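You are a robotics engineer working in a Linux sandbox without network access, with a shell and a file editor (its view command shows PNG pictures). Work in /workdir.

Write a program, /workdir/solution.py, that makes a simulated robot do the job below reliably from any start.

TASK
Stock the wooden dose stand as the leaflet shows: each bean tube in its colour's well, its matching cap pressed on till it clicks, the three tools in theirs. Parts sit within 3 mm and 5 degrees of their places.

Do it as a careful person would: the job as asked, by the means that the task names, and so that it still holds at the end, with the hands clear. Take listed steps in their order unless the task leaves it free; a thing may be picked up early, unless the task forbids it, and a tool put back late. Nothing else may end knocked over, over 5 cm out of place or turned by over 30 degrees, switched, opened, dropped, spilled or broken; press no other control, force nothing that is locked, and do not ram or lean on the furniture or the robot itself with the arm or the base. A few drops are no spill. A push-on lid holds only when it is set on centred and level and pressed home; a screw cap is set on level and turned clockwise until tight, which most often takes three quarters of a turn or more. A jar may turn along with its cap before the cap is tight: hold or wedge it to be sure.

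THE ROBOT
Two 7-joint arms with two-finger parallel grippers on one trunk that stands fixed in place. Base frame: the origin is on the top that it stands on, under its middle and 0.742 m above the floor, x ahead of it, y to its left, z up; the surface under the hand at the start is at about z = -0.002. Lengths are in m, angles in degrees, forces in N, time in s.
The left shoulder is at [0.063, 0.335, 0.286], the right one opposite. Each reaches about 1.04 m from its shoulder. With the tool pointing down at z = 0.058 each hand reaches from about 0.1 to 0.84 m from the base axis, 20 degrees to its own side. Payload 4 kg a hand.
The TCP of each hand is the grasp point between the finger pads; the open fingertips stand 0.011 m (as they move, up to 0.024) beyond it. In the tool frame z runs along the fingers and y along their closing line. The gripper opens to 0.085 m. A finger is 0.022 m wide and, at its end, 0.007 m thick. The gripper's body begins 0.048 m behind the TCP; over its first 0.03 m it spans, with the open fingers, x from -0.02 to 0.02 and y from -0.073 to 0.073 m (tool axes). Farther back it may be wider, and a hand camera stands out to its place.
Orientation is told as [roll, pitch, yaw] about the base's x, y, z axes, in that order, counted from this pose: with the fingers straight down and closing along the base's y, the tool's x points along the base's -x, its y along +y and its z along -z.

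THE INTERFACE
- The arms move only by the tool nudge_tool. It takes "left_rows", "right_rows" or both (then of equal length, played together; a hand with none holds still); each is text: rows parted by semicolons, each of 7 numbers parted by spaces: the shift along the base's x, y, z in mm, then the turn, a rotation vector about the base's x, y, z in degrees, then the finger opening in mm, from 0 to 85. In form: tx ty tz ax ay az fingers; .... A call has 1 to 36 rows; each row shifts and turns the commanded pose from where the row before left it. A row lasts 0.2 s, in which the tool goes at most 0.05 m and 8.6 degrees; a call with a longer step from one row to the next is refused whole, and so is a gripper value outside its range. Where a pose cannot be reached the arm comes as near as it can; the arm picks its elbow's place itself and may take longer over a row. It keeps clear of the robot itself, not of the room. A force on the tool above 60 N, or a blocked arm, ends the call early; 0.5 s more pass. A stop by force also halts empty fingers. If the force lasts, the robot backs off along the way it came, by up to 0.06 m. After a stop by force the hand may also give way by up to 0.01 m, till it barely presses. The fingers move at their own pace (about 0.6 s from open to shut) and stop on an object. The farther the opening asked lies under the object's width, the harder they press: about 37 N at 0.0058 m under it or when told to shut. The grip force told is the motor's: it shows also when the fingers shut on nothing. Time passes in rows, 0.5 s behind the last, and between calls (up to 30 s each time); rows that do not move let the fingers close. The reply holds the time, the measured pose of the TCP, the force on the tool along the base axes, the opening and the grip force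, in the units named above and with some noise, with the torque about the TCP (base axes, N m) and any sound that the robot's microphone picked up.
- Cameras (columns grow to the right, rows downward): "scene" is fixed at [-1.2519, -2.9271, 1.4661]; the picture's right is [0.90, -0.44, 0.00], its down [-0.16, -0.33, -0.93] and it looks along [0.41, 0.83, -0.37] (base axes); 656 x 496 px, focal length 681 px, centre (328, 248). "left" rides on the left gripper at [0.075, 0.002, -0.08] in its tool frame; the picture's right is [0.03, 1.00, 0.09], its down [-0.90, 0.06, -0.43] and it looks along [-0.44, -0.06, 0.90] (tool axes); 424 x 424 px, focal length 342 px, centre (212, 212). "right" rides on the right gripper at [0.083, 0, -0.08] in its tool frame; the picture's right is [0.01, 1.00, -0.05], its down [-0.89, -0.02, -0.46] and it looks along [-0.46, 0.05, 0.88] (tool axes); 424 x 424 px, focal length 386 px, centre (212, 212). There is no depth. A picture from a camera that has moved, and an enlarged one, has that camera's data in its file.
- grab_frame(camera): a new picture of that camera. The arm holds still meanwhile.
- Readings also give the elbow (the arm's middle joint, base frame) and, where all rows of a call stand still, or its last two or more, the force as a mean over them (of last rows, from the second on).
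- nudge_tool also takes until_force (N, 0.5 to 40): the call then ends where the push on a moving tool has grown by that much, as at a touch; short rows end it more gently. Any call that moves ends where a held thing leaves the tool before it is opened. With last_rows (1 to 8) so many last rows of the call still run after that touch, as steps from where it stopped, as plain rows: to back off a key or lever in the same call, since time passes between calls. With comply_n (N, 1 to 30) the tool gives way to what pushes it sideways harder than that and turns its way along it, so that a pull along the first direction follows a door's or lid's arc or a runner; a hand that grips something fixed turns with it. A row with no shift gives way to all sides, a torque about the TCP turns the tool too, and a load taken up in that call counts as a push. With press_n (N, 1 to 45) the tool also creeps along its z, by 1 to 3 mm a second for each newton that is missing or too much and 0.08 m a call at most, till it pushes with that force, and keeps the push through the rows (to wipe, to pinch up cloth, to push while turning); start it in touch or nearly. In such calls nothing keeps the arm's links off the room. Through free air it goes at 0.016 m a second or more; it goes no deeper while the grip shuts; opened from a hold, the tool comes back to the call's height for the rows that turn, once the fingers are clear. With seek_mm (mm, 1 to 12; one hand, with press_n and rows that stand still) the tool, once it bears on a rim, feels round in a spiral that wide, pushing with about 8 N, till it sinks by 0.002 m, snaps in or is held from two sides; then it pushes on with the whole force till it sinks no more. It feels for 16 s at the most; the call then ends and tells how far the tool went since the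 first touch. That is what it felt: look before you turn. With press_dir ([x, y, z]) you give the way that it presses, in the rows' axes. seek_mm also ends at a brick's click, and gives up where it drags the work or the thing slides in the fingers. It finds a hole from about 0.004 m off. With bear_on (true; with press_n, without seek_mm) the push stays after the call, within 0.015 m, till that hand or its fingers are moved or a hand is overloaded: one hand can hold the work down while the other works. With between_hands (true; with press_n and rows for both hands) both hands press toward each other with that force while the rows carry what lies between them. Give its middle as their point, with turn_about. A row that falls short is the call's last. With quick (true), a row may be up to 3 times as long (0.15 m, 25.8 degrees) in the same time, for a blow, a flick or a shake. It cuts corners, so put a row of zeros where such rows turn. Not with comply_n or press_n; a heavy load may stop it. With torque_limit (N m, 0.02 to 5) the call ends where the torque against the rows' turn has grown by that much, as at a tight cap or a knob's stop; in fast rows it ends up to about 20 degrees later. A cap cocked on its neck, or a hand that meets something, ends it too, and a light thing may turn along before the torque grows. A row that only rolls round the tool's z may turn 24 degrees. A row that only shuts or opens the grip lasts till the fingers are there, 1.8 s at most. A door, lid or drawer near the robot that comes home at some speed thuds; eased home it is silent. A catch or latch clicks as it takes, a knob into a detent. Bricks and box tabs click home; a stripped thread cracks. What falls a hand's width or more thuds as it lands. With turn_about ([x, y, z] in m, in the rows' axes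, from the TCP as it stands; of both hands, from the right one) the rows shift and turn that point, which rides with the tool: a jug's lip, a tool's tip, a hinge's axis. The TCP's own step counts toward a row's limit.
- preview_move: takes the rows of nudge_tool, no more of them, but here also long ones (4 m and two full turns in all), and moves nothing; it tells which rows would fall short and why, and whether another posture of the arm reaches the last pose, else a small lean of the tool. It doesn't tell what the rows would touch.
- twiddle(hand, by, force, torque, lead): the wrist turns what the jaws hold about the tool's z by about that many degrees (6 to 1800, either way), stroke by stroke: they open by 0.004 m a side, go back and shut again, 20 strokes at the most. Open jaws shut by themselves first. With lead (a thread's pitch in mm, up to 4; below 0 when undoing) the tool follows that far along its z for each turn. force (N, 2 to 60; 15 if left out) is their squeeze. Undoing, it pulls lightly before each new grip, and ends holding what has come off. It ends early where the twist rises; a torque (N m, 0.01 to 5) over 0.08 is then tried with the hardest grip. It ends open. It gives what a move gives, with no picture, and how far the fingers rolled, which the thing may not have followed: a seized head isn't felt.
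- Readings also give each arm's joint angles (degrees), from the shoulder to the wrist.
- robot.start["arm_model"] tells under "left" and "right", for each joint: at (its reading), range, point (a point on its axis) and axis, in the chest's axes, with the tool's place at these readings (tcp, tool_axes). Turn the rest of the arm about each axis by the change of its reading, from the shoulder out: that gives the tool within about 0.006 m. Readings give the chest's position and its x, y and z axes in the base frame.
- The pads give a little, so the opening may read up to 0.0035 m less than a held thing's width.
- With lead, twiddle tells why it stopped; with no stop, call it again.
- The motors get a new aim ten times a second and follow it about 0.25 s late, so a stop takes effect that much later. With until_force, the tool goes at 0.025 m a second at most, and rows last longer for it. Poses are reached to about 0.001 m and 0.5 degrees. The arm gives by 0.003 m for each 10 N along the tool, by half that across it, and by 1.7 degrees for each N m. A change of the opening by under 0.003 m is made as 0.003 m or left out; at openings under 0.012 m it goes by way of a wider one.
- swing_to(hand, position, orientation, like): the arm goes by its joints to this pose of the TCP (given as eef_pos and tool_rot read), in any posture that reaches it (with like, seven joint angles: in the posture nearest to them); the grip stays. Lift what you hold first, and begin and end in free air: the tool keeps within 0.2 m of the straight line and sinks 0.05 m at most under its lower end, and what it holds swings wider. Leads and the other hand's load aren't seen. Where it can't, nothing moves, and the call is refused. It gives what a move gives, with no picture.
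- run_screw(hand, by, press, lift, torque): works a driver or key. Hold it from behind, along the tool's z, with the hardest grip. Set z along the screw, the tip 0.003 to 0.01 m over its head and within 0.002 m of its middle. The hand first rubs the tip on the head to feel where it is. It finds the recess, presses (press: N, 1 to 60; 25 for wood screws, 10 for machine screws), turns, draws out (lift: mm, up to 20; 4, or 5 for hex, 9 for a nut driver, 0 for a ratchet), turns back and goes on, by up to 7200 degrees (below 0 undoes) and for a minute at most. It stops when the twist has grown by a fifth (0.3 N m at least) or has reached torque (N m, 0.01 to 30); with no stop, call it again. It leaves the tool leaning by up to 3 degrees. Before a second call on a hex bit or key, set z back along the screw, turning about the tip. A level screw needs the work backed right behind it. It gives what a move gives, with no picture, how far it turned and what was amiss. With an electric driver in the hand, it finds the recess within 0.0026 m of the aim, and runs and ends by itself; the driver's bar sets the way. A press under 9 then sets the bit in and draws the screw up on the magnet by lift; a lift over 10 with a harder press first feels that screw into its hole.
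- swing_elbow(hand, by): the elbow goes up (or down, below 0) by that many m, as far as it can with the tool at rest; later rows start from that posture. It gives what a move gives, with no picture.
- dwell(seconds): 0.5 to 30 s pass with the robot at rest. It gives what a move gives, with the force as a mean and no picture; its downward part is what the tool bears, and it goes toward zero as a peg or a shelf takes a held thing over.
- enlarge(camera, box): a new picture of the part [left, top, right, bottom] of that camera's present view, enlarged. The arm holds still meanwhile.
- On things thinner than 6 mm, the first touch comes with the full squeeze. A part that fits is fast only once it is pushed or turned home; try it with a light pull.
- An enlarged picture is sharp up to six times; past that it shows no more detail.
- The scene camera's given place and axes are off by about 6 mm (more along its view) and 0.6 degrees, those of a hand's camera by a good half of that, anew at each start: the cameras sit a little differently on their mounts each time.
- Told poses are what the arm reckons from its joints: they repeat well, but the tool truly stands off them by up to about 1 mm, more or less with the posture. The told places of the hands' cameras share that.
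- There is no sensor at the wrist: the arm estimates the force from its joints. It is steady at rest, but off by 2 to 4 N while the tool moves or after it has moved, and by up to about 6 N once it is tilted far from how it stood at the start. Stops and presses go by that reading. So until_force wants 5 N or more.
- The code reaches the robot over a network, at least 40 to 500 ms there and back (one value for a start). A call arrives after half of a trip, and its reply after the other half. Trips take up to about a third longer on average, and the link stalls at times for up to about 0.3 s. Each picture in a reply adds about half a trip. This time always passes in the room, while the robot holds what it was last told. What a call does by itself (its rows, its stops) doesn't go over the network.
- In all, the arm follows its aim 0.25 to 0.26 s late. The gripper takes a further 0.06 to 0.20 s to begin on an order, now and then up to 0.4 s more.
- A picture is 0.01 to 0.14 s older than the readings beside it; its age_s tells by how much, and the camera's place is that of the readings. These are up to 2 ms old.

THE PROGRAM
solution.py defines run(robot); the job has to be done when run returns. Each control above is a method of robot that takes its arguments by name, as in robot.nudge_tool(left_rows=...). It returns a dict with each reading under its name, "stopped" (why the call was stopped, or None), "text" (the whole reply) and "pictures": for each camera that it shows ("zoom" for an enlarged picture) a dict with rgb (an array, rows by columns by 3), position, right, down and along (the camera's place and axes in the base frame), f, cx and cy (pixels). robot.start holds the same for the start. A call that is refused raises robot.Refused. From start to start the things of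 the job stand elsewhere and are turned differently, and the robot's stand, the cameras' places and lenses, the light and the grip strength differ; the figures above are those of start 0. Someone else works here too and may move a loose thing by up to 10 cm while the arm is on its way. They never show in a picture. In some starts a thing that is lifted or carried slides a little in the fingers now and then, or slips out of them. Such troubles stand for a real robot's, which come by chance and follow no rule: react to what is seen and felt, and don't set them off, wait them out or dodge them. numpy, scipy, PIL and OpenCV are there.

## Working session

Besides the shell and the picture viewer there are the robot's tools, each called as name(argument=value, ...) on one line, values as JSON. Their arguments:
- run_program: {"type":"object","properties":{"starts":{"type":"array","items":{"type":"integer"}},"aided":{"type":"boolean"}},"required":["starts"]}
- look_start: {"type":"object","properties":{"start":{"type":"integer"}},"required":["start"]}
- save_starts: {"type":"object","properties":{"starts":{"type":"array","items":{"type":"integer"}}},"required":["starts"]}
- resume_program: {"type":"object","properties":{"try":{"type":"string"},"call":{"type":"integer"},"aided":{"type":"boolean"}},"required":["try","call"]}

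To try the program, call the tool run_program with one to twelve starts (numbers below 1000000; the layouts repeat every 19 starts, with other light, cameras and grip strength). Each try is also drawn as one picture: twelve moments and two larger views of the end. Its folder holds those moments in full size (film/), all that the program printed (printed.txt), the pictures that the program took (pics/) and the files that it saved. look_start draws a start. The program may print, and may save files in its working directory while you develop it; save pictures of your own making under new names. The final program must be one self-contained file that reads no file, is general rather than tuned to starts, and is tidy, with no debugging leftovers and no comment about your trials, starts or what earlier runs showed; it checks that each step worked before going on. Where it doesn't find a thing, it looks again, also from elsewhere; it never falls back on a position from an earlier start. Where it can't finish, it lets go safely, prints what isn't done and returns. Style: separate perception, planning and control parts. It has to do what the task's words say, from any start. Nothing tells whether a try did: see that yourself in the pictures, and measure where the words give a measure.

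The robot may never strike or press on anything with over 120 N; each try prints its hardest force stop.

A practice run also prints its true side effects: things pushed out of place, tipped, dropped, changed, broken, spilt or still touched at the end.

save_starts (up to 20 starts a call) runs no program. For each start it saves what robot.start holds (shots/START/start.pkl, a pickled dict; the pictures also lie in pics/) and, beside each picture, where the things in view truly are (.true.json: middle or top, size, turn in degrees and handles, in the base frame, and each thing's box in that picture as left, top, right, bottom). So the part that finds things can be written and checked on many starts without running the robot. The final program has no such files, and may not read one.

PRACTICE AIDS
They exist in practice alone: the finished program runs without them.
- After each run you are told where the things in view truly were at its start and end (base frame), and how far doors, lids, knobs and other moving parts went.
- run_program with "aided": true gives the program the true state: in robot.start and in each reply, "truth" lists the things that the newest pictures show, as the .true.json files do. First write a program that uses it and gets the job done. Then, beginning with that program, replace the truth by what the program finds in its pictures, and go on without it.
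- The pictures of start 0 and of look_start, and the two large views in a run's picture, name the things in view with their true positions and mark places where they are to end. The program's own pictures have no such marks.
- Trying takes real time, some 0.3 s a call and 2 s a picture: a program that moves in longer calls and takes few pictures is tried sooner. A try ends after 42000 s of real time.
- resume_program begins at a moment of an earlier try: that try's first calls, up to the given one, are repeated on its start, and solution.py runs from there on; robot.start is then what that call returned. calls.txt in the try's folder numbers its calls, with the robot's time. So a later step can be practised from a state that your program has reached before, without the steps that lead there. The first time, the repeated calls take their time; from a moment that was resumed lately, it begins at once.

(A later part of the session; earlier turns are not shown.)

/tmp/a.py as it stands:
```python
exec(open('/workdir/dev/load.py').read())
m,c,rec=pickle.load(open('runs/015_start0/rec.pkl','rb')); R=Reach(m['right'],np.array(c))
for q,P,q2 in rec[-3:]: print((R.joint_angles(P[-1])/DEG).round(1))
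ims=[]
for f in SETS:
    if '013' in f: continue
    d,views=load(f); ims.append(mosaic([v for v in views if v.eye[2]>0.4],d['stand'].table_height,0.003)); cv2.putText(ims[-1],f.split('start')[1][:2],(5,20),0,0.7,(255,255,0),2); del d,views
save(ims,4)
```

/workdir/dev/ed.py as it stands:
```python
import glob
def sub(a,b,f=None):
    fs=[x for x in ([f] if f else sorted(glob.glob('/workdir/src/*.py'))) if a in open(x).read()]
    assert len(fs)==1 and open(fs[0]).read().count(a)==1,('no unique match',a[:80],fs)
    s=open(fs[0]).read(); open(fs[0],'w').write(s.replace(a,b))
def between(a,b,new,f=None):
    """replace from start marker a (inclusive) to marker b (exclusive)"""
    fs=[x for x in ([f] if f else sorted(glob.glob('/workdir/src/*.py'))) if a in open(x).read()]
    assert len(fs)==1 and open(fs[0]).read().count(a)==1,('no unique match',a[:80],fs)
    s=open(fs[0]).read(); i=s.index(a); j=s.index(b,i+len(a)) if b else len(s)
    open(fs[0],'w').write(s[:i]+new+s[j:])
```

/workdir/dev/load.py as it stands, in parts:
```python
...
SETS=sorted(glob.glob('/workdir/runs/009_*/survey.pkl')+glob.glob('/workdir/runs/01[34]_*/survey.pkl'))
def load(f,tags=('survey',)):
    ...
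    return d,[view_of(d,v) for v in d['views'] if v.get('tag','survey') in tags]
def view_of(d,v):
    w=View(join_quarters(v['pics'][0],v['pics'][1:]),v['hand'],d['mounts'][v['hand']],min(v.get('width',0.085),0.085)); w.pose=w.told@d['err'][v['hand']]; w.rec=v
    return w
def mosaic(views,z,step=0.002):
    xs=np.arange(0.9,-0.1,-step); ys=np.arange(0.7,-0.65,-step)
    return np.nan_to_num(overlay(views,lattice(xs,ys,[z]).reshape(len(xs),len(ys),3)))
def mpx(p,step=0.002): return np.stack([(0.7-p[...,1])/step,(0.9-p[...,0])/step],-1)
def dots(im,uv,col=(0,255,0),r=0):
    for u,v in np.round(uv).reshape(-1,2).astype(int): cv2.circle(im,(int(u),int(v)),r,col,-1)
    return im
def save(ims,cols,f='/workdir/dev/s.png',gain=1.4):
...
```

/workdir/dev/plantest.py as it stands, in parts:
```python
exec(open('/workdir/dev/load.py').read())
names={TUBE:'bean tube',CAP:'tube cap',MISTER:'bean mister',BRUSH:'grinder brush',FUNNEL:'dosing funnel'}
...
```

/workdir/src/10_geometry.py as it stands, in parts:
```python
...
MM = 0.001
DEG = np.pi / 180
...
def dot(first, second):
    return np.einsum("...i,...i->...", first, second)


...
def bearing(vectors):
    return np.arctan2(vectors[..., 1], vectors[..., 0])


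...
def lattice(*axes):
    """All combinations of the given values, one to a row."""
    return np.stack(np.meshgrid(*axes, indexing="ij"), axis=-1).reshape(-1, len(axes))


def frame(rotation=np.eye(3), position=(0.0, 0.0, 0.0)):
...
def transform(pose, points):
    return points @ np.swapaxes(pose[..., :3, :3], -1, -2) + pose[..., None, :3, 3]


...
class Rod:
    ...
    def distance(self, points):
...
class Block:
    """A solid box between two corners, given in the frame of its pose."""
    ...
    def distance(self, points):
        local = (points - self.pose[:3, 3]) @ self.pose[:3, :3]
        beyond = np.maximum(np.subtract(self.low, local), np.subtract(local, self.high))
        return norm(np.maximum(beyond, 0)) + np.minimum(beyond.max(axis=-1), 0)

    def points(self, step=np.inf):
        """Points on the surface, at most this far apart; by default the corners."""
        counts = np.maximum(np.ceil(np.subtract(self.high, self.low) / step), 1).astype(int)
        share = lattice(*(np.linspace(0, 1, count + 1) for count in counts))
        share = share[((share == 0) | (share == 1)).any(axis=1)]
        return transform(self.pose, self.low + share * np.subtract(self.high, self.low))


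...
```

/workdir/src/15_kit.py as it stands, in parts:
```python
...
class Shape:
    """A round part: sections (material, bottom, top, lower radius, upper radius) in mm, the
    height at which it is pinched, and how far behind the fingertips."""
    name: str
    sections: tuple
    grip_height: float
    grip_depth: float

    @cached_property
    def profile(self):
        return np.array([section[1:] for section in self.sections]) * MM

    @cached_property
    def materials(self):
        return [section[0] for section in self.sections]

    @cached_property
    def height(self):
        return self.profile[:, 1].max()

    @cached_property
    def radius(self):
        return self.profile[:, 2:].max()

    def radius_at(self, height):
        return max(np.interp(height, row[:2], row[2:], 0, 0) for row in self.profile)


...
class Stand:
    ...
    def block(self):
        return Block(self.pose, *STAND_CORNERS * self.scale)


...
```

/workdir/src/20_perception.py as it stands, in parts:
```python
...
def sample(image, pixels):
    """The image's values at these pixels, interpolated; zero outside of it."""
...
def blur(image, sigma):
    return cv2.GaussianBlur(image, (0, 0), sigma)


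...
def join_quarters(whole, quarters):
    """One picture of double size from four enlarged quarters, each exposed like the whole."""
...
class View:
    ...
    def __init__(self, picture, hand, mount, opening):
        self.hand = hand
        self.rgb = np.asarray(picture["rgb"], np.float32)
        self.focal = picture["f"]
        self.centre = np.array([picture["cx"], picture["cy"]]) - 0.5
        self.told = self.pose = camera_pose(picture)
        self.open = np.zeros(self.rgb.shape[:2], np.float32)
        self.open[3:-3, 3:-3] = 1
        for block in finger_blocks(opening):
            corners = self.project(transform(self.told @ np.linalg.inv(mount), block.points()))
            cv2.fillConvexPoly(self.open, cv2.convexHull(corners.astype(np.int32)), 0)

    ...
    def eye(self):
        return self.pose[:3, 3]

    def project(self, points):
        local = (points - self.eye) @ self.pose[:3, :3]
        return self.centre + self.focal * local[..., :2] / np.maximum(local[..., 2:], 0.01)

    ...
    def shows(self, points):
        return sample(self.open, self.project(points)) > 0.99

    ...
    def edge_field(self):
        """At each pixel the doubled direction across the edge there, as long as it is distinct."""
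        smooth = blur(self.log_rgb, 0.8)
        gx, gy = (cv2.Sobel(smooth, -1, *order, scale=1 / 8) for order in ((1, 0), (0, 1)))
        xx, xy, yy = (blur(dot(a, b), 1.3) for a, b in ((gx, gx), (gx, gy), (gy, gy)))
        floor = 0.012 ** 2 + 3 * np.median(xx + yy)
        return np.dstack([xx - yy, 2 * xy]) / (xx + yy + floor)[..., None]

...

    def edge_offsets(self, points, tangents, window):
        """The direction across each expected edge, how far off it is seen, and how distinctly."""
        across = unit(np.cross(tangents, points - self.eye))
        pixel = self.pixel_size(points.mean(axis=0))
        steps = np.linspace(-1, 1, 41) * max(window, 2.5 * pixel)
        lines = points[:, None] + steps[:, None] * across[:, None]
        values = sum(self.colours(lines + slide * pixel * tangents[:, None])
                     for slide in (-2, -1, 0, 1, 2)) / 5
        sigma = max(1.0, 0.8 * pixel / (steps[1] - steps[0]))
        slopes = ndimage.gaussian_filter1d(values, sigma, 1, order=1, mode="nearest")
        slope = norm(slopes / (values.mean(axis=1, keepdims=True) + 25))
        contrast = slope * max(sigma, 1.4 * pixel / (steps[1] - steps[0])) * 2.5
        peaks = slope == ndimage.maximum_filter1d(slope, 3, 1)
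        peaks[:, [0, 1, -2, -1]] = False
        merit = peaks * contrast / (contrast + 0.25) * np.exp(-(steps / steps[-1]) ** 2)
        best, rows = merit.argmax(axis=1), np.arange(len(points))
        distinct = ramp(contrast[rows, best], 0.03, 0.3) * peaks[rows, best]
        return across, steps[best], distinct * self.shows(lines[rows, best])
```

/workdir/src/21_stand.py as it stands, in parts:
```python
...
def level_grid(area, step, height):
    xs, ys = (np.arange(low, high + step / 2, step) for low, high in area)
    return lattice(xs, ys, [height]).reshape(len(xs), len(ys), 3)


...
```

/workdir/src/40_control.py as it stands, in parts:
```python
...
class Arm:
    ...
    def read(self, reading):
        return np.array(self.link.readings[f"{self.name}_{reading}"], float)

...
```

View /workdir/dev/s.png

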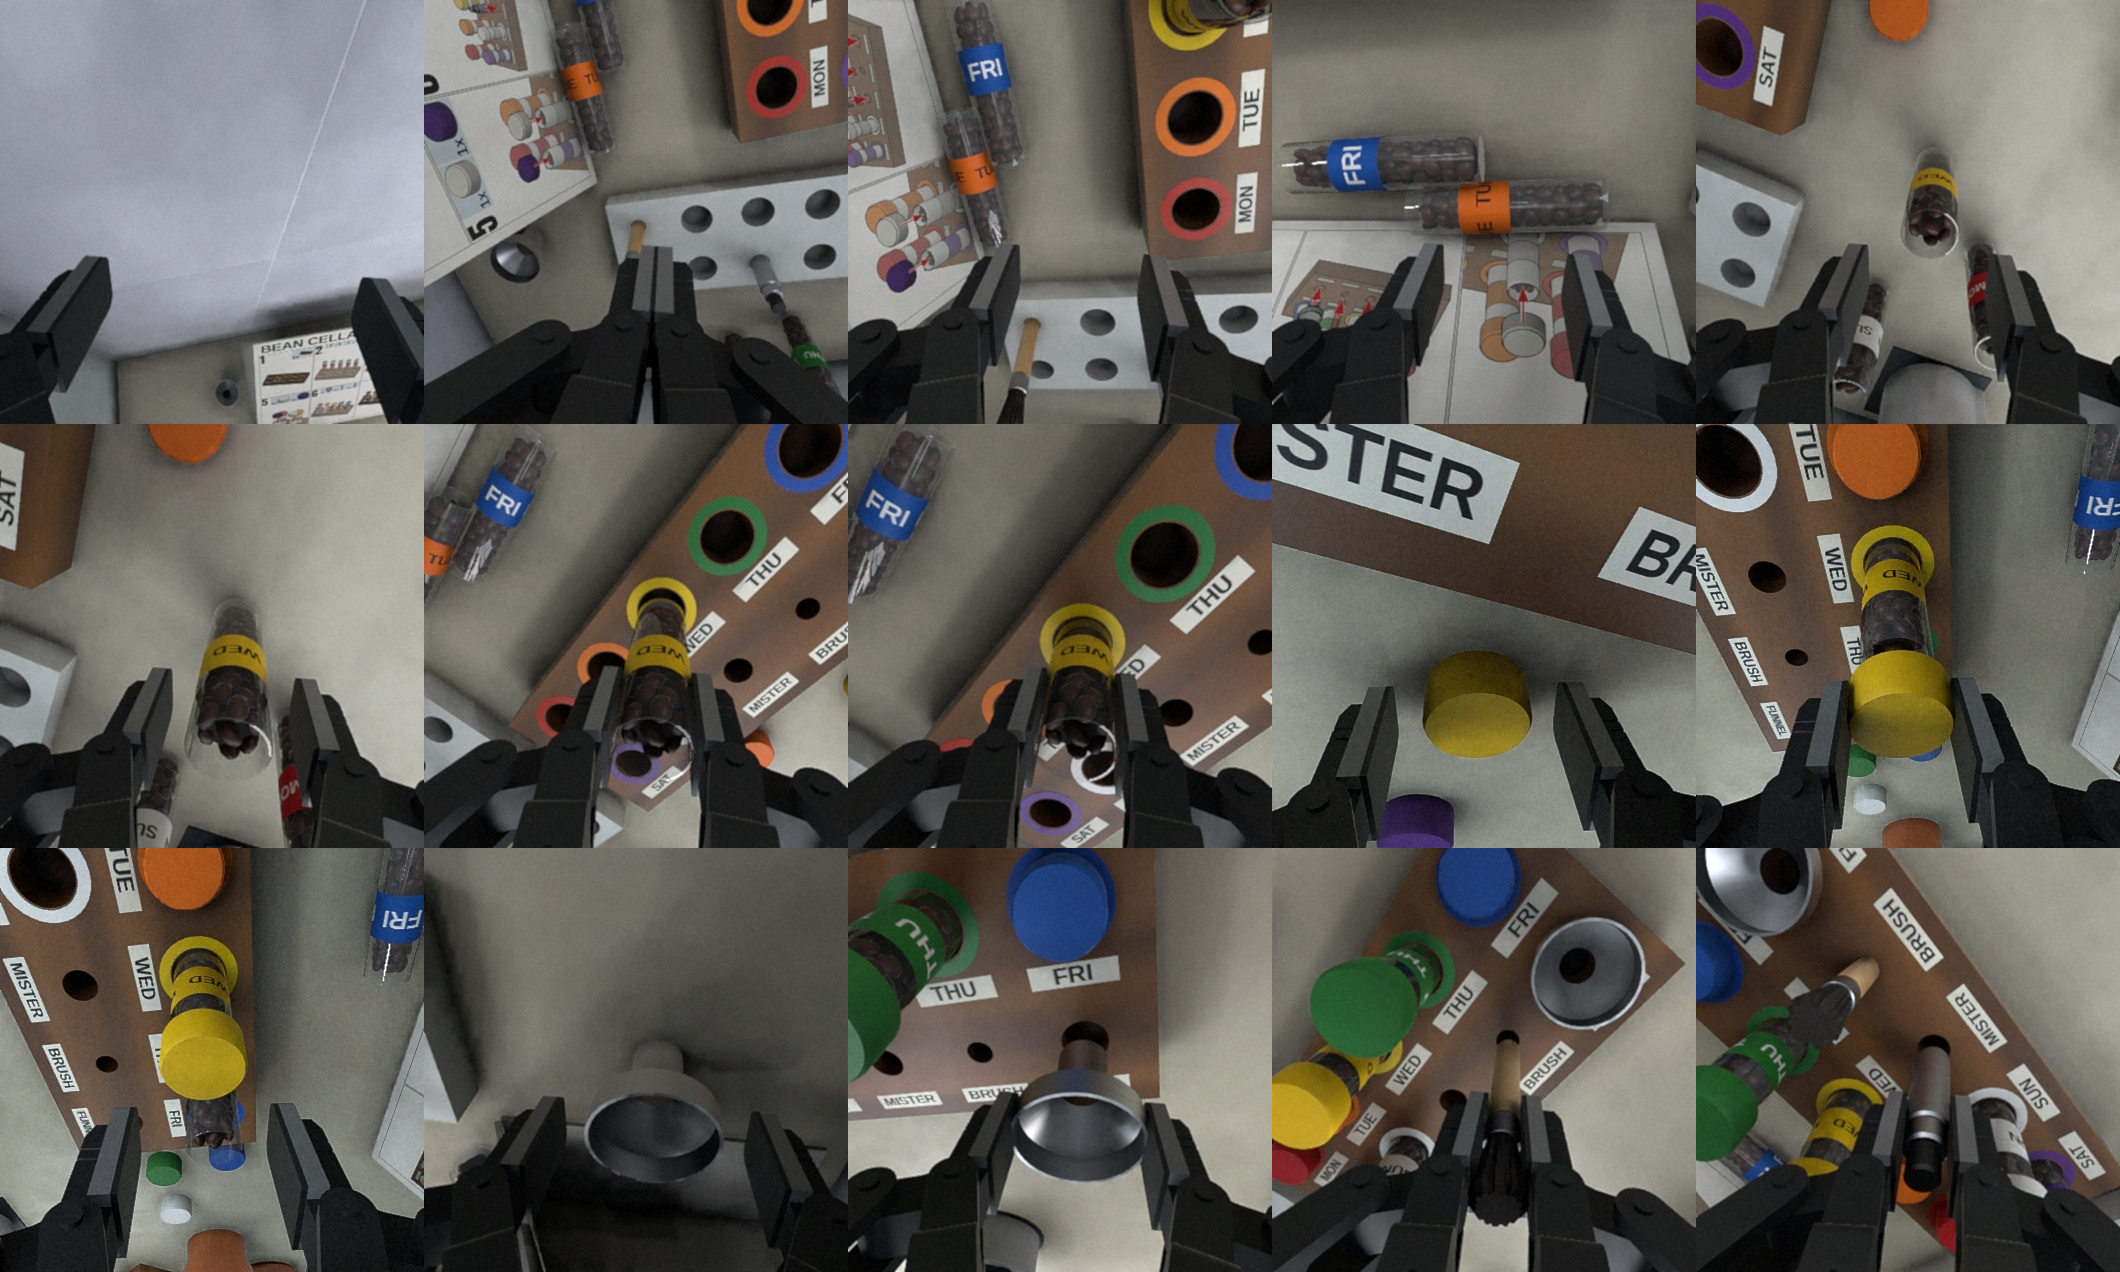

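```bash
cd /workdir && ls -la runs/01[34]*/survey.pkl | awk '{print $5,$9}'; tail -n 2 runs/014_start{25,35}/log.txt | cut -c1-100; find runs -name survey.pkl -size -1000k -delete; python3 /tmp/a.py | tail -1
```

```text
266754057 runs/013_start0/survey.pkl
301866966 runs/014_start20/survey.pkl
293745592 runs/014_start21/survey.pkl
301866815 runs/014_start28/survey.pkl
280259051 runs/014_start32/survey.pkl
299165924 runs/014_start33/survey.pkl
285659505 runs/014_start34/survey.pkl
207327280 runs/014_start35/survey.pkl
==> runs/014_start25/log.txt <==
   route 22 zmax 0.238 elbow 0.025
   in hand err [ 0.0568 -0.2029  0.8143] 0

==> runs/014_start35/log.txt <==
   foot z 14.751237444283472
   END [-0.0184  0.5591] 0 [14.9514 97.9514] None
[ 0.  12.1  0.  84.9  0.  83.1 -0. ]Traceback (most recent call last):
  File "/tmp/a.py", line 7, in <module>
    d,views=load(f); ims.append(mosaic([v for v in views if v.eye[2]>0.4],d['stand'].table_height,0.003)); cv2.putText(ims[-1],f.split('start')[1][:2],(5,20),0,0.7,(255,255,0),2); del d,views
            ~~~~^^^
  File "<string>", line 7, in load
EOFError: Ran out of input
```

```bash
cd /workdir && rm runs/014_start35/survey.pkl; python3 /tmp/a.py | tail -1; ls -la dev/s.png
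```

```text
[ 0.  12.1  0.  84.9  0.  83.1 -0. ]
-rw-r--r-- 1 agent agent 2819600 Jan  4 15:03 dev/s.png
```

View /workdir/dev/s.png

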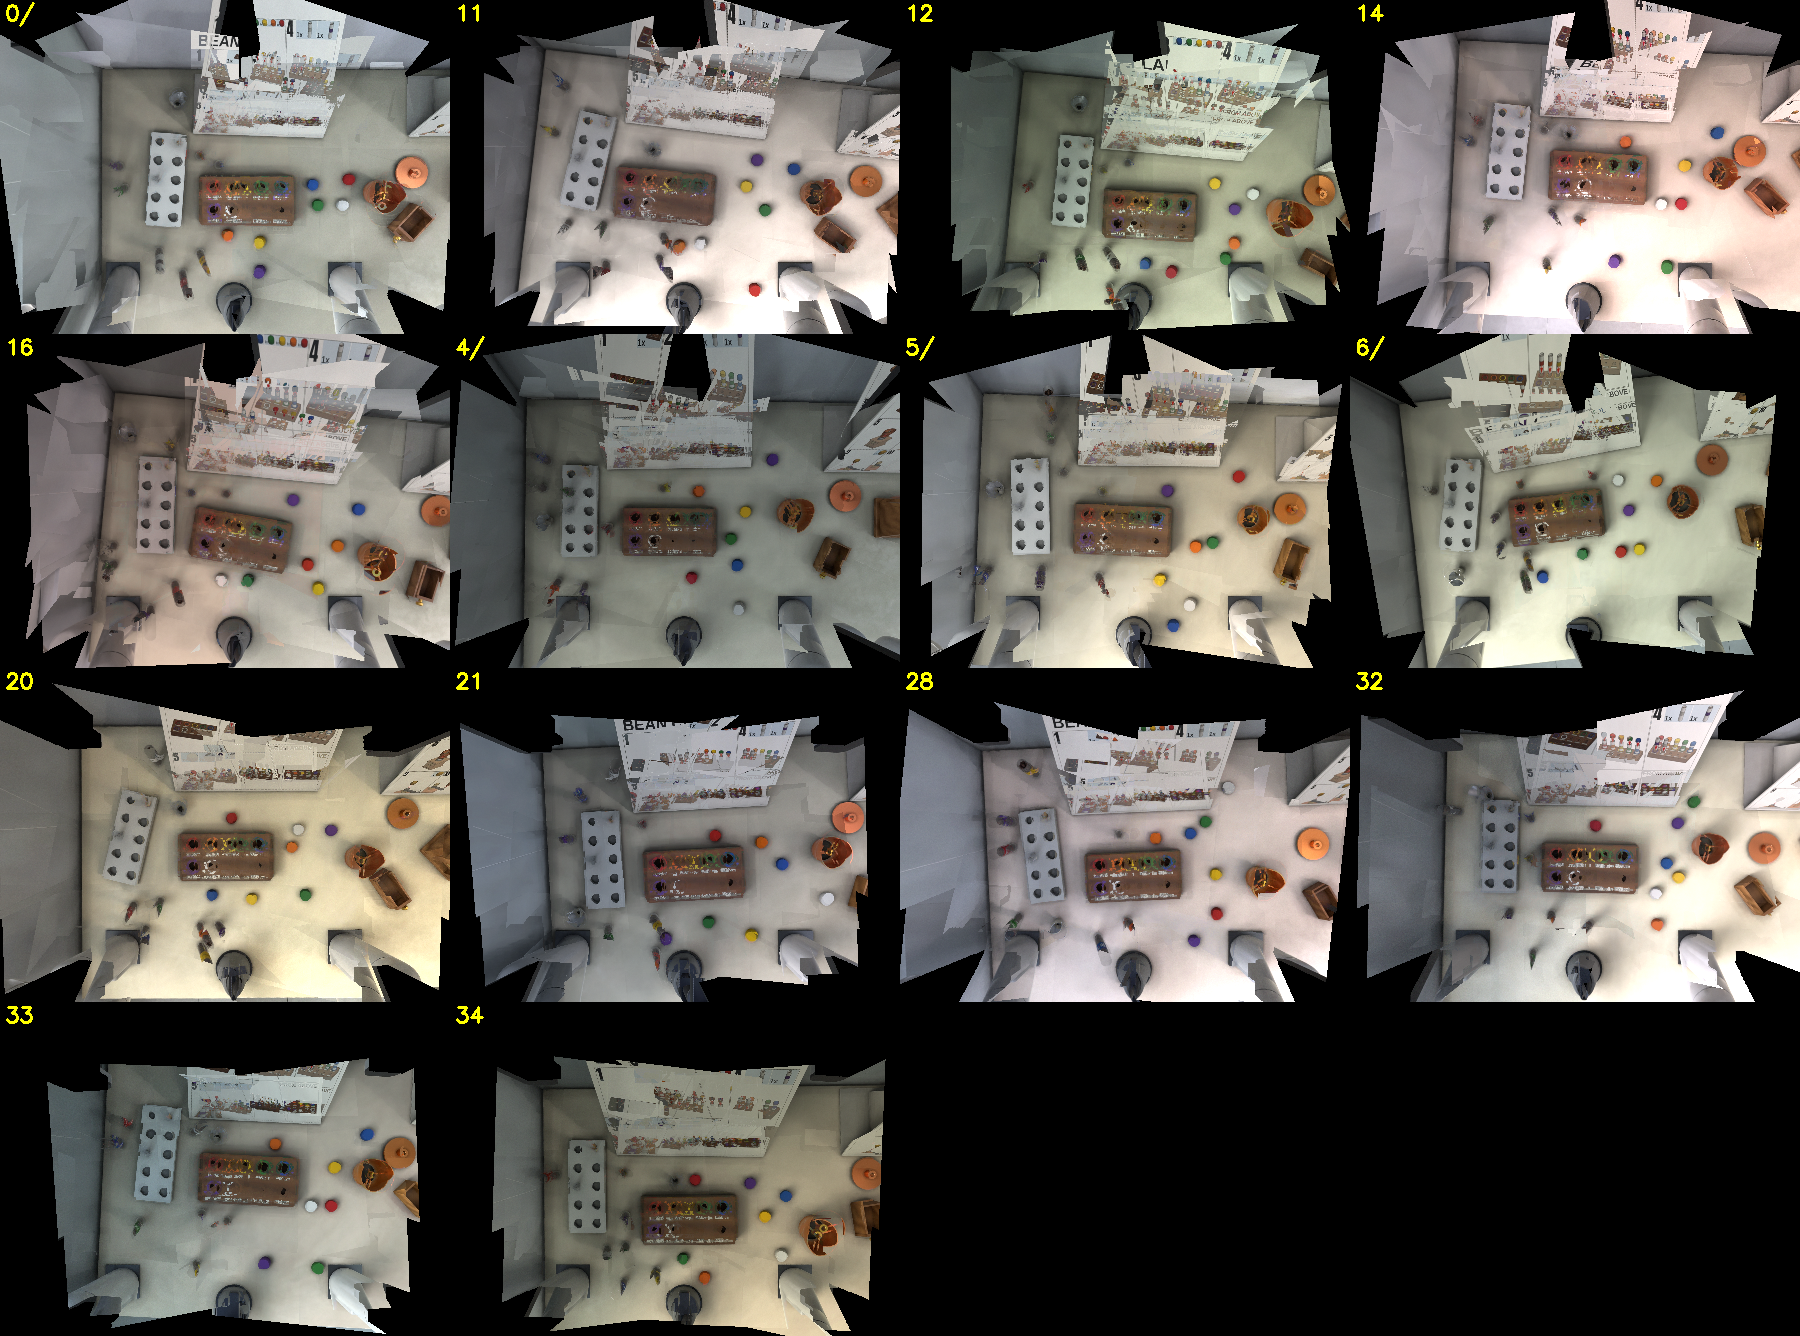

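```bash
cd /workdir && cat > /tmp/e.py <<'E'
exec(open('/workdir/dev/ed.py').read())
between("    @cached_property\n    def log_rgb","    def edge_offsets(",'''    def edge_field(self, reach):
        """At each pixel the doubled direction of the edge within reach, as long as it is distinct."""
        if reach not in self.edge_fields:
            smooth = np.log(blur(self.rgb, 0.9) + 25)
            gx, gy = (cv2.Sobel(smooth, -1, *order, scale=1 / 8) for order in ((1, 0), (0, 1)))
            xx, xy, yy = (blur(dot(a, b), reach) for a, b in ((gx, gx), (gx, gy), (gy, gy)))
            floor = 0.012 ** 2 + 3 * np.quantile(xx + yy, 0.3)
            self.edge_fields[reach] = np.dstack([yy - xx, -2 * xy]) / (xx + yy + floor)[..., None]
        return self.edge_fields[reach]

    def edge_support(self, points, tangents, reach=1):
        """From -1 to 1: how well an edge runs along each tangent."""
        pixels = self.project(points)
        u, v = np.moveaxis(self.project(points + MM * tangents) - pixels, -1, 0)
        cosine, sine = np.moveaxis(sample(self.edge_field(reach), pixels), -1, 0)
        return (cosine * (u * u - v * v) + sine * 2 * u * v) / (u * u + v * v + 1e-9)

''')
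sub('''        self.open = np.zeros(''','''        self.edge_fields = {}
        self.open = np.zeros(''')
sub("join_quarters(v['pics'][0],v['pics'][1:])","join_quarters(v['pics'][0],v['pics'][1:]) if fine else v['pics'][0]",'/workdir/dev/load.py')
sub("def view_of(d,v):","def view_of(d,v,fine=False):",'/workdir/dev/load.py')
E
python3 /tmp/e.py; cat > src/22_room.py <<'E'
LEAFLET_LEAN = 30 * DEG
LEAFLET_ASPECT = 0.73
HOLDER_SIZE = np.array([0.268, 0.103, 0.023])
ROOM_YAWS = np.arange(-20, 20.1, 0.5) * DEG


def shared_support(views, points, tangent):
    """How well the views that show each point agree on an edge through it."""
    shown = np.array([view.shows(points) for view in views])
    support = np.array([view.edge_support(points, tangent) for view in views])
    return (support * shown).sum(axis=0) / (shown.sum(axis=0) + 0.5)


class EdgeMap:
    """The edges on a level plane that run roughly along the base's x, or along its y."""

    STEP = 0.002
    AREA = ((-0.1, 1.0), (-0.7, 0.8))

    def __init__(self, views, height):
        self.grid = level_grid(self.AREA, self.STEP, height)
        self.xs, self.ys = self.grid[:, 0, 0], self.grid[0, :, 1]
        self.support = np.dstack([shared_support(views, self.grid, tangent)
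                                  for tangent in np.eye(3)[:2]]).astype(np.float32)

    def turned(self, yaw):
        """Both maps over the axes of a frame that is turned by the yaw."""
        cells = (self.grid @ turned(yaw).T - self.grid[0, 0]) / self.STEP
        return np.moveaxis(sample(self.support, cells[..., 1::-1]), -1, 0)


def within(values, low, high):
    return (values >= low) & (values <= high)


def find_corner(edges):
    """The frame at the table's far left corner, along whose two edges the walls stand."""
    found = []
    for yaw in ROOM_YAWS:
        along_x, along_y = edges.turned(yaw)
        left = along_x[within(edges.xs, 0.12, 0.66)].mean(axis=0) * (edges.ys > 0.35)
        y = edges.ys[left.argmax()]
        far = along_y[:, within(edges.ys, y - 0.2, y)].mean(axis=1) * (edges.xs > 0.62)
        found.append((2 * left.max() + far.max(), yaw, edges.xs[far.argmax()], y))
    _, yaw, x, y = max(found)
    return frame(turned(yaw)) @ frame(position=(x, y, edges.grid[0, 0, 2]))


def find_leaflet(views, edges, stand):
    """The card that leans behind the stand: first the line of its foot, then its two sides."""
    found = []
    for yaw in ROOM_YAWS:
        x, y, _ = stand.pose[:3, 3] @ turned(yaw)
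        runs = ndimage.uniform_filter1d(edges.turned(yaw)[1], int(0.38 / edges.STEP), axis=1)
        foot = runs[:, within(edges.ys, y - 0.2, y + 0.2)].max(axis=1)
        foot *= within(edges.xs, x + 0.09, x + 0.3)
        found.append((foot.max(), yaw, edges.xs[foot.argmax()]))
    _, yaw, x = max(found)
    card = frame(turned(yaw)) @ frame(turned(0, LEAFLET_LEAN), (x, 0, stand.table_height))
    face = transform(card, lattice([0.0], edges.ys, np.linspace(0.01, 0.25, 40)))
    sides = shared_support(views, face, card[:3, 2]).reshape(len(edges.ys), -1).mean(axis=1)
    pairs = (sides + sides[:, None]) * within(edges.ys - edges.ys[:, None], 0.36, 0.48)
    right, left = edges.ys[list(np.unravel_index(pairs.argmax(), pairs.shape))]
    return Block(card, (0, right, 0), (0.01, left, LEAFLET_ASPECT * (left - right)))


def find_holder(views, stand):
    """The grey block in which the tools wait; None if it is not seen."""
    size = HOLDER_SIZE * stand.scale
    edges = EdgeMap(views, stand.table_height + size[2])
    length, width = np.round(size[:2] / 2 / edges.STEP).astype(int)
    best, holder = 0.3, None
    for yaw in ROOM_YAWS[::2]:
        along_x, along_y = (blur(support, 1) for support in edges.turned(yaw))
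        sides = ndimage.uniform_filter1d(along_x, 2 * length, axis=0)
        ends = ndimage.uniform_filter1d(along_y, 2 * width, axis=1)
        match = sum(np.roll(sides, way * width, 1) + np.roll(ends, way * length, 0)
                    for way in (-1, 1)) / 4
        match *= stand.block.distance(edges.grid @ turned(yaw).T) > size[1] / 3
        if match.max() > best:
            best = match.max()
            pose = frame(turned(yaw)) @ frame(position=edges.grid.reshape(-1, 3)[match.argmax()])
            holder = Block(pose, size * (-0.5, -0.5, -1), size * (0.5, 0.5, 0))
    return holder


E
cat > /tmp/a.py <<'E'
exec(open('/workdir/dev/load.py').read())
ims=[]
for f in SETS:
    if '013' in f: continue
    d,views=load(f); st=d['stand']; t0=time.time(); views=[v for v in views if v.eye[2]>0.4]
    E=EdgeMap(views,st.table_height); C=find_corner(E); L=find_leaflet(views,E,st); H=find_holder(views,st); dt=time.time()-t0
    im=mosaic(views,st.table_height,0.003).copy(); s=np.linspace(0,1,80)[:,None]
    dots(im,mpx(transform(C,np.vstack([s*(-1,0,0),s*(0,-1,0)])),0.003),(255,0,0))
    dots(im,mpx(L.points(0.02),0.003),(0,0,255))
    if H: dots(im,mpx(H.points(0.02),0.003))
    ims.append(im); n=f.split('start')[1][:2]
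    tl=[(t['centre'][:2],t['size'],t['yaw']+90) for t in d['truth'] if t['name']=='leaflet']; th=[(t['centre'][:2],t['size'][:2],t['yaw']+90) for t in d['truth'] if t['name']=='tube holder']
    print(n,'%.1fs'%dt,'wall y@.06 %.3f'%(C[1,3]-(C[0,3]-0.06)*C[1,0]),C[:2,3].round(3),'| L',transform(L.pose,np.array([[0,(L.low[1]+L.high[1])/2,0]]))[0,:2].round(3),round(L.high[1]-L.low[1],3),round(bearing(L.pose[:3,0])/DEG,1),*tl,'| H',H and (H.pose[:2,3].round(3).tolist(),round(bearing(H.pose[:3,0])/DEG)),*th)
save(ims,4)
E
python3 /tmp/a.py
```

```text
0/ 4.6s wall y@.06 0.409 [0.706 0.404] | L [ 0.494 -0.072] 0.39 -2.0 ([0.582, -0.074], [0.39, 0.179, 0.246], -2.0) | H ([0.365, 0.201], -4) ([0.364, 0.203], [0.103, 0.268], -4.0)
11 4.3s wall y@.06 0.498 [0.752 0.413] | L [ 0.508 -0.033] 0.422 -7.0 | H ([0.418, 0.283], -13)
12 4.4s wall y@.06 0.390 [0.687 0.33 ] | L [ 0.436 -0.113] 0.43 -5.0 ([0.534, -0.12], [0.428, 0.196, 0.271], -5.0) | H ([0.359, 0.183], -5) ([0.36, 0.183], [0.101, 0.261], -5.0)
14 4.2s wall y@.06 0.429 [0.784 0.378] | L [ 0.542 -0.064] 0.396 -2.5 ([0.633, -0.067], [0.394, 0.18, 0.249], -3.0) | H ([0.444, 0.225], -6) ([0.444, 0.225], [0.105, 0.273], -6.0)
16 4.1s wall y@.06 0.424 [0.727 0.354] | L [ 0.47  -0.083] 0.452 -5.5 ([0.574, -0.092], [0.452, 0.207, 0.285], -6.0) | H ([0.388, 0.231], -2) ([0.39, 0.233], [0.106, 0.276], -2.0)
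4/ 4.3s wall y@.06 0.481 [0.708 0.47 ] | L [0.498 0.014] 0.434 1.0 | H ([0.371, 0.308], -1)
5/ 4.5s wall y@.06 0.480 [0.722 0.451] | L [ 0.504 -0.044] 0.424 0.0 ([0.601, -0.044], [0.423, 0.194, 0.267], -1.0) | H ([0.385, 0.307], 1) ([0.385, 0.307], [0.106, 0.274], 1.0)
6/ 4.4s wall y@.06 0.487 [0.692 0.553] | L [0.526 0.051] 0.448 10.5 ([0.626, 0.067], [0.447, 0.205, 0.283], 11.0) | H ([0.389, 0.361], -5) ([0.389, 0.361], [0.101, 0.262], -4.0)
20 3.7s wall y@.06 0.456 [0.726 0.456] | L [ 0.532 -0.038] 0.428 0.0 ([0.627, -0.038], [0.426, 0.195, 0.269], 0.0) | H ([0.393, 0.305], -13)
21 3.9s wall y@.06 0.395 [0.654 0.421] | L [ 0.478 -0.05 ] 0.402 3.5 ([0.568, -0.044], [0.4, 0.183, 0.253], 3.0) | H ([0.33, 0.238], 3) ([0.329, 0.239], [0.107, 0.277], 3.0)
28 4.0s wall y@.06 0.427 [0.653 0.453] | L [ 0.469 -0.022] 0.416 2.5 | H ([0.342, 0.27], 7)
32 3.8s wall y@.06 0.425 [0.703 0.408] | L [ 0.487 -0.052] 0.438 -1.0 ([0.587, -0.052], [0.436, 0.2, 0.275], -1.0) | H ([0.366, 0.248], -1) ([0.367, 0.248], [0.103, 0.266], -1.0)
33 3.9s wall y@.06 0.408 [0.689 0.38 ] | L [ 0.543 -0.063] 0.396 -3.0 | H ([0.443, 0.226], -5)
34 4.1s wall y@.06 0.417 [0.638 0.422] | L [ 0.44  -0.018] 0.44 -1.0 ([0.54, -0.02], [0.439, 0.201, 0.277], -1.0) | H ([0.35, 0.284], 0) ([0.351, 0.286], [0.102, 0.265], 1.0)
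```

```bash
cd /workdir && ls -la . src dev runs && wc -l src/*.py
```

```text
.:
total 76
drwxr-xr-x  8 agent agent  4096 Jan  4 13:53 .
drwxr-xr-x 22 root  root   4096 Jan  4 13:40 ..
drwxr-xr-x  2 agent agent  4096 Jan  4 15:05 dev
drwxr-xr-x  2 agent agent  4096 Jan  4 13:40 pics
drwxr-xr-x 26 agent agent  4096 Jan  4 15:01 runs
drwxr-xr-x 29 agent agent  4096 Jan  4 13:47 shots
-rw-r--r--  1 agent agent 36654 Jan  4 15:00 solution.py
drwxr-xr-x  2 agent agent  4096 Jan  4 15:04 src
drwxr-xr-x  3 agent agent  4096 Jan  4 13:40 start0

dev:
total 12228
drwxr-xr-x 2 agent agent    4096 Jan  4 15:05 .
drwxr-xr-x 8 agent agent    4096 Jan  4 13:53 ..
-rw-r--r-- 1 agent agent    1431 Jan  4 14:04 cal.py
-rw-r--r-- 1 agent agent     727 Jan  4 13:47 cmp.py
-rw-r--r-- 1 agent agent     692 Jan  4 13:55 ed.py
-rw-r--r-- 1 agent agent    1473 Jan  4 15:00 elbow_run.py
-rw-r--r-- 1 agent agent     152 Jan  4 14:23 lg.sh
-rw-r--r-- 1 agent agent    2222 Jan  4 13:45 lib0.py
-rw-r--r-- 1 agent agent    2587 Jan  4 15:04 load.py
-rw-r--r-- 1 agent agent 3004469 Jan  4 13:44 m0.png
-rw-r--r-- 1 agent agent 2956333 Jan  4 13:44 m1.png
-rw-r--r-- 1 agent agent 3662175 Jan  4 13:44 m2.png
-rw-r--r-- 1 agent agent    3703 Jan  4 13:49 meas.py
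-rw-r--r-- 1 agent agent     916 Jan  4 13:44 mont.py
-rw-r--r-- 1 agent agent   10252 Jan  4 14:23 phys_run.py
-rw-r--r-- 1 agent agent    2439 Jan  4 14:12 plantest.py
-rw-r--r-- 1 agent agent 2819340 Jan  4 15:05 s.png
-rw-r--r-- 1 agent agent     732 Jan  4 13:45 sheet.py
-rw-r--r-- 1 agent agent    1984 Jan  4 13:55 survey_run.py

runs:
total 104
drwxr-xr-x 26 agent agent 4096 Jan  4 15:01 .
drwxr-xr-x  8 agent agent 4096 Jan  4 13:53 ..
drwxr-xr-x  3 agent agent 4096 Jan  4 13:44 002_start1
drwxr-xr-x  4 agent agent 4096 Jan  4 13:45 003_start0
drwxr-xr-x  4 agent agent 4096 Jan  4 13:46 004_start0
drwxr-xr-x  4 agent agent 4096 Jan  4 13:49 006_start0
drwxr-xr-x  4 agent agent 4096 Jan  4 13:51 007_start0
drwxr-xr-x  4 agent agent 4096 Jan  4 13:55 008_start5
drwxr-xr-x  4 agent agent 4096 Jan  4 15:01 009_start0
drwxr-xr-x  4 agent agent 4096 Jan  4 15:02 009_start11
drwxr-xr-x  4 agent agent 4096 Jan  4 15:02 009_start12
drwxr-xr-x  4 agent agent 4096 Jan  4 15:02 009_start14
drwxr-xr-x  4 agent agent 4096 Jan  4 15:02 009_start16
drwxr-xr-x  4 agent agent 4096 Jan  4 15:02 009_start4
drwxr-xr-x  4 agent agent 4096 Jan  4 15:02 009_start5
drwxr-xr-x  4 agent agent 4096 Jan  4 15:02 009_start6
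drwxr-xr-x  3 agent agent 4096 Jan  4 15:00 013_start0
drwxr-xr-x  3 agent agent 4096 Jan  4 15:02 014_start20
drwxr-xr-x  3 agent agent 4096 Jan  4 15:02 014_start21
drwxr-xr-x  3 agent agent 4096 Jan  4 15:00 014_start25
drwxr-xr-x  3 agent agent 4096 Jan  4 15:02 014_start28
drwxr-xr-x  3 agent agent 4096 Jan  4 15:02 014_start32
drwxr-xr-x  3 agent agent 4096 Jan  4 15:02 014_start33
drwxr-xr-x  3 agent agent 4096 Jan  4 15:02 014_start34
drwxr-xr-x  3 agent agent 4096 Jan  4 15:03 014_start35
drwxr-xr-x  4 agent agent 4096 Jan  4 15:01 015_start0

src:
total 60
drwxr-xr-x 2 agent agent 4096 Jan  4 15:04 .
drwxr-xr-x 8 agent agent 4096 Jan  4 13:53 ..
-rw-r--r-- 1 agent agent 6153 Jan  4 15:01 10_geometry.py
-rw-r--r-- 1 agent agent 3536 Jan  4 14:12 15_kit.py
-rw-r--r-- 1 agent agent 5397 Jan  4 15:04 20_perception.py
-rw-r--r-- 1 agent agent 4631 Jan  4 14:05 21_stand.py
-rw-r--r-- 1 agent agent 3964 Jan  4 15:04 22_room.py
-rw-r--r-- 1 agent agent 8251 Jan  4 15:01 30_planning.py
-rw-r--r-- 1 agent agent 3574 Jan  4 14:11 31_transfer.py
-rw-r--r-- 1 agent agent 3693 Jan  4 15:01 40_control.py
  177 src/10_geometry.py
  109 src/15_kit.py
  111 src/20_perception.py
   96 src/21_stand.py
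   86 src/22_room.py
  174 src/30_planning.py
   85 src/31_transfer.py
   93 src/40_control.py
  931 total
```

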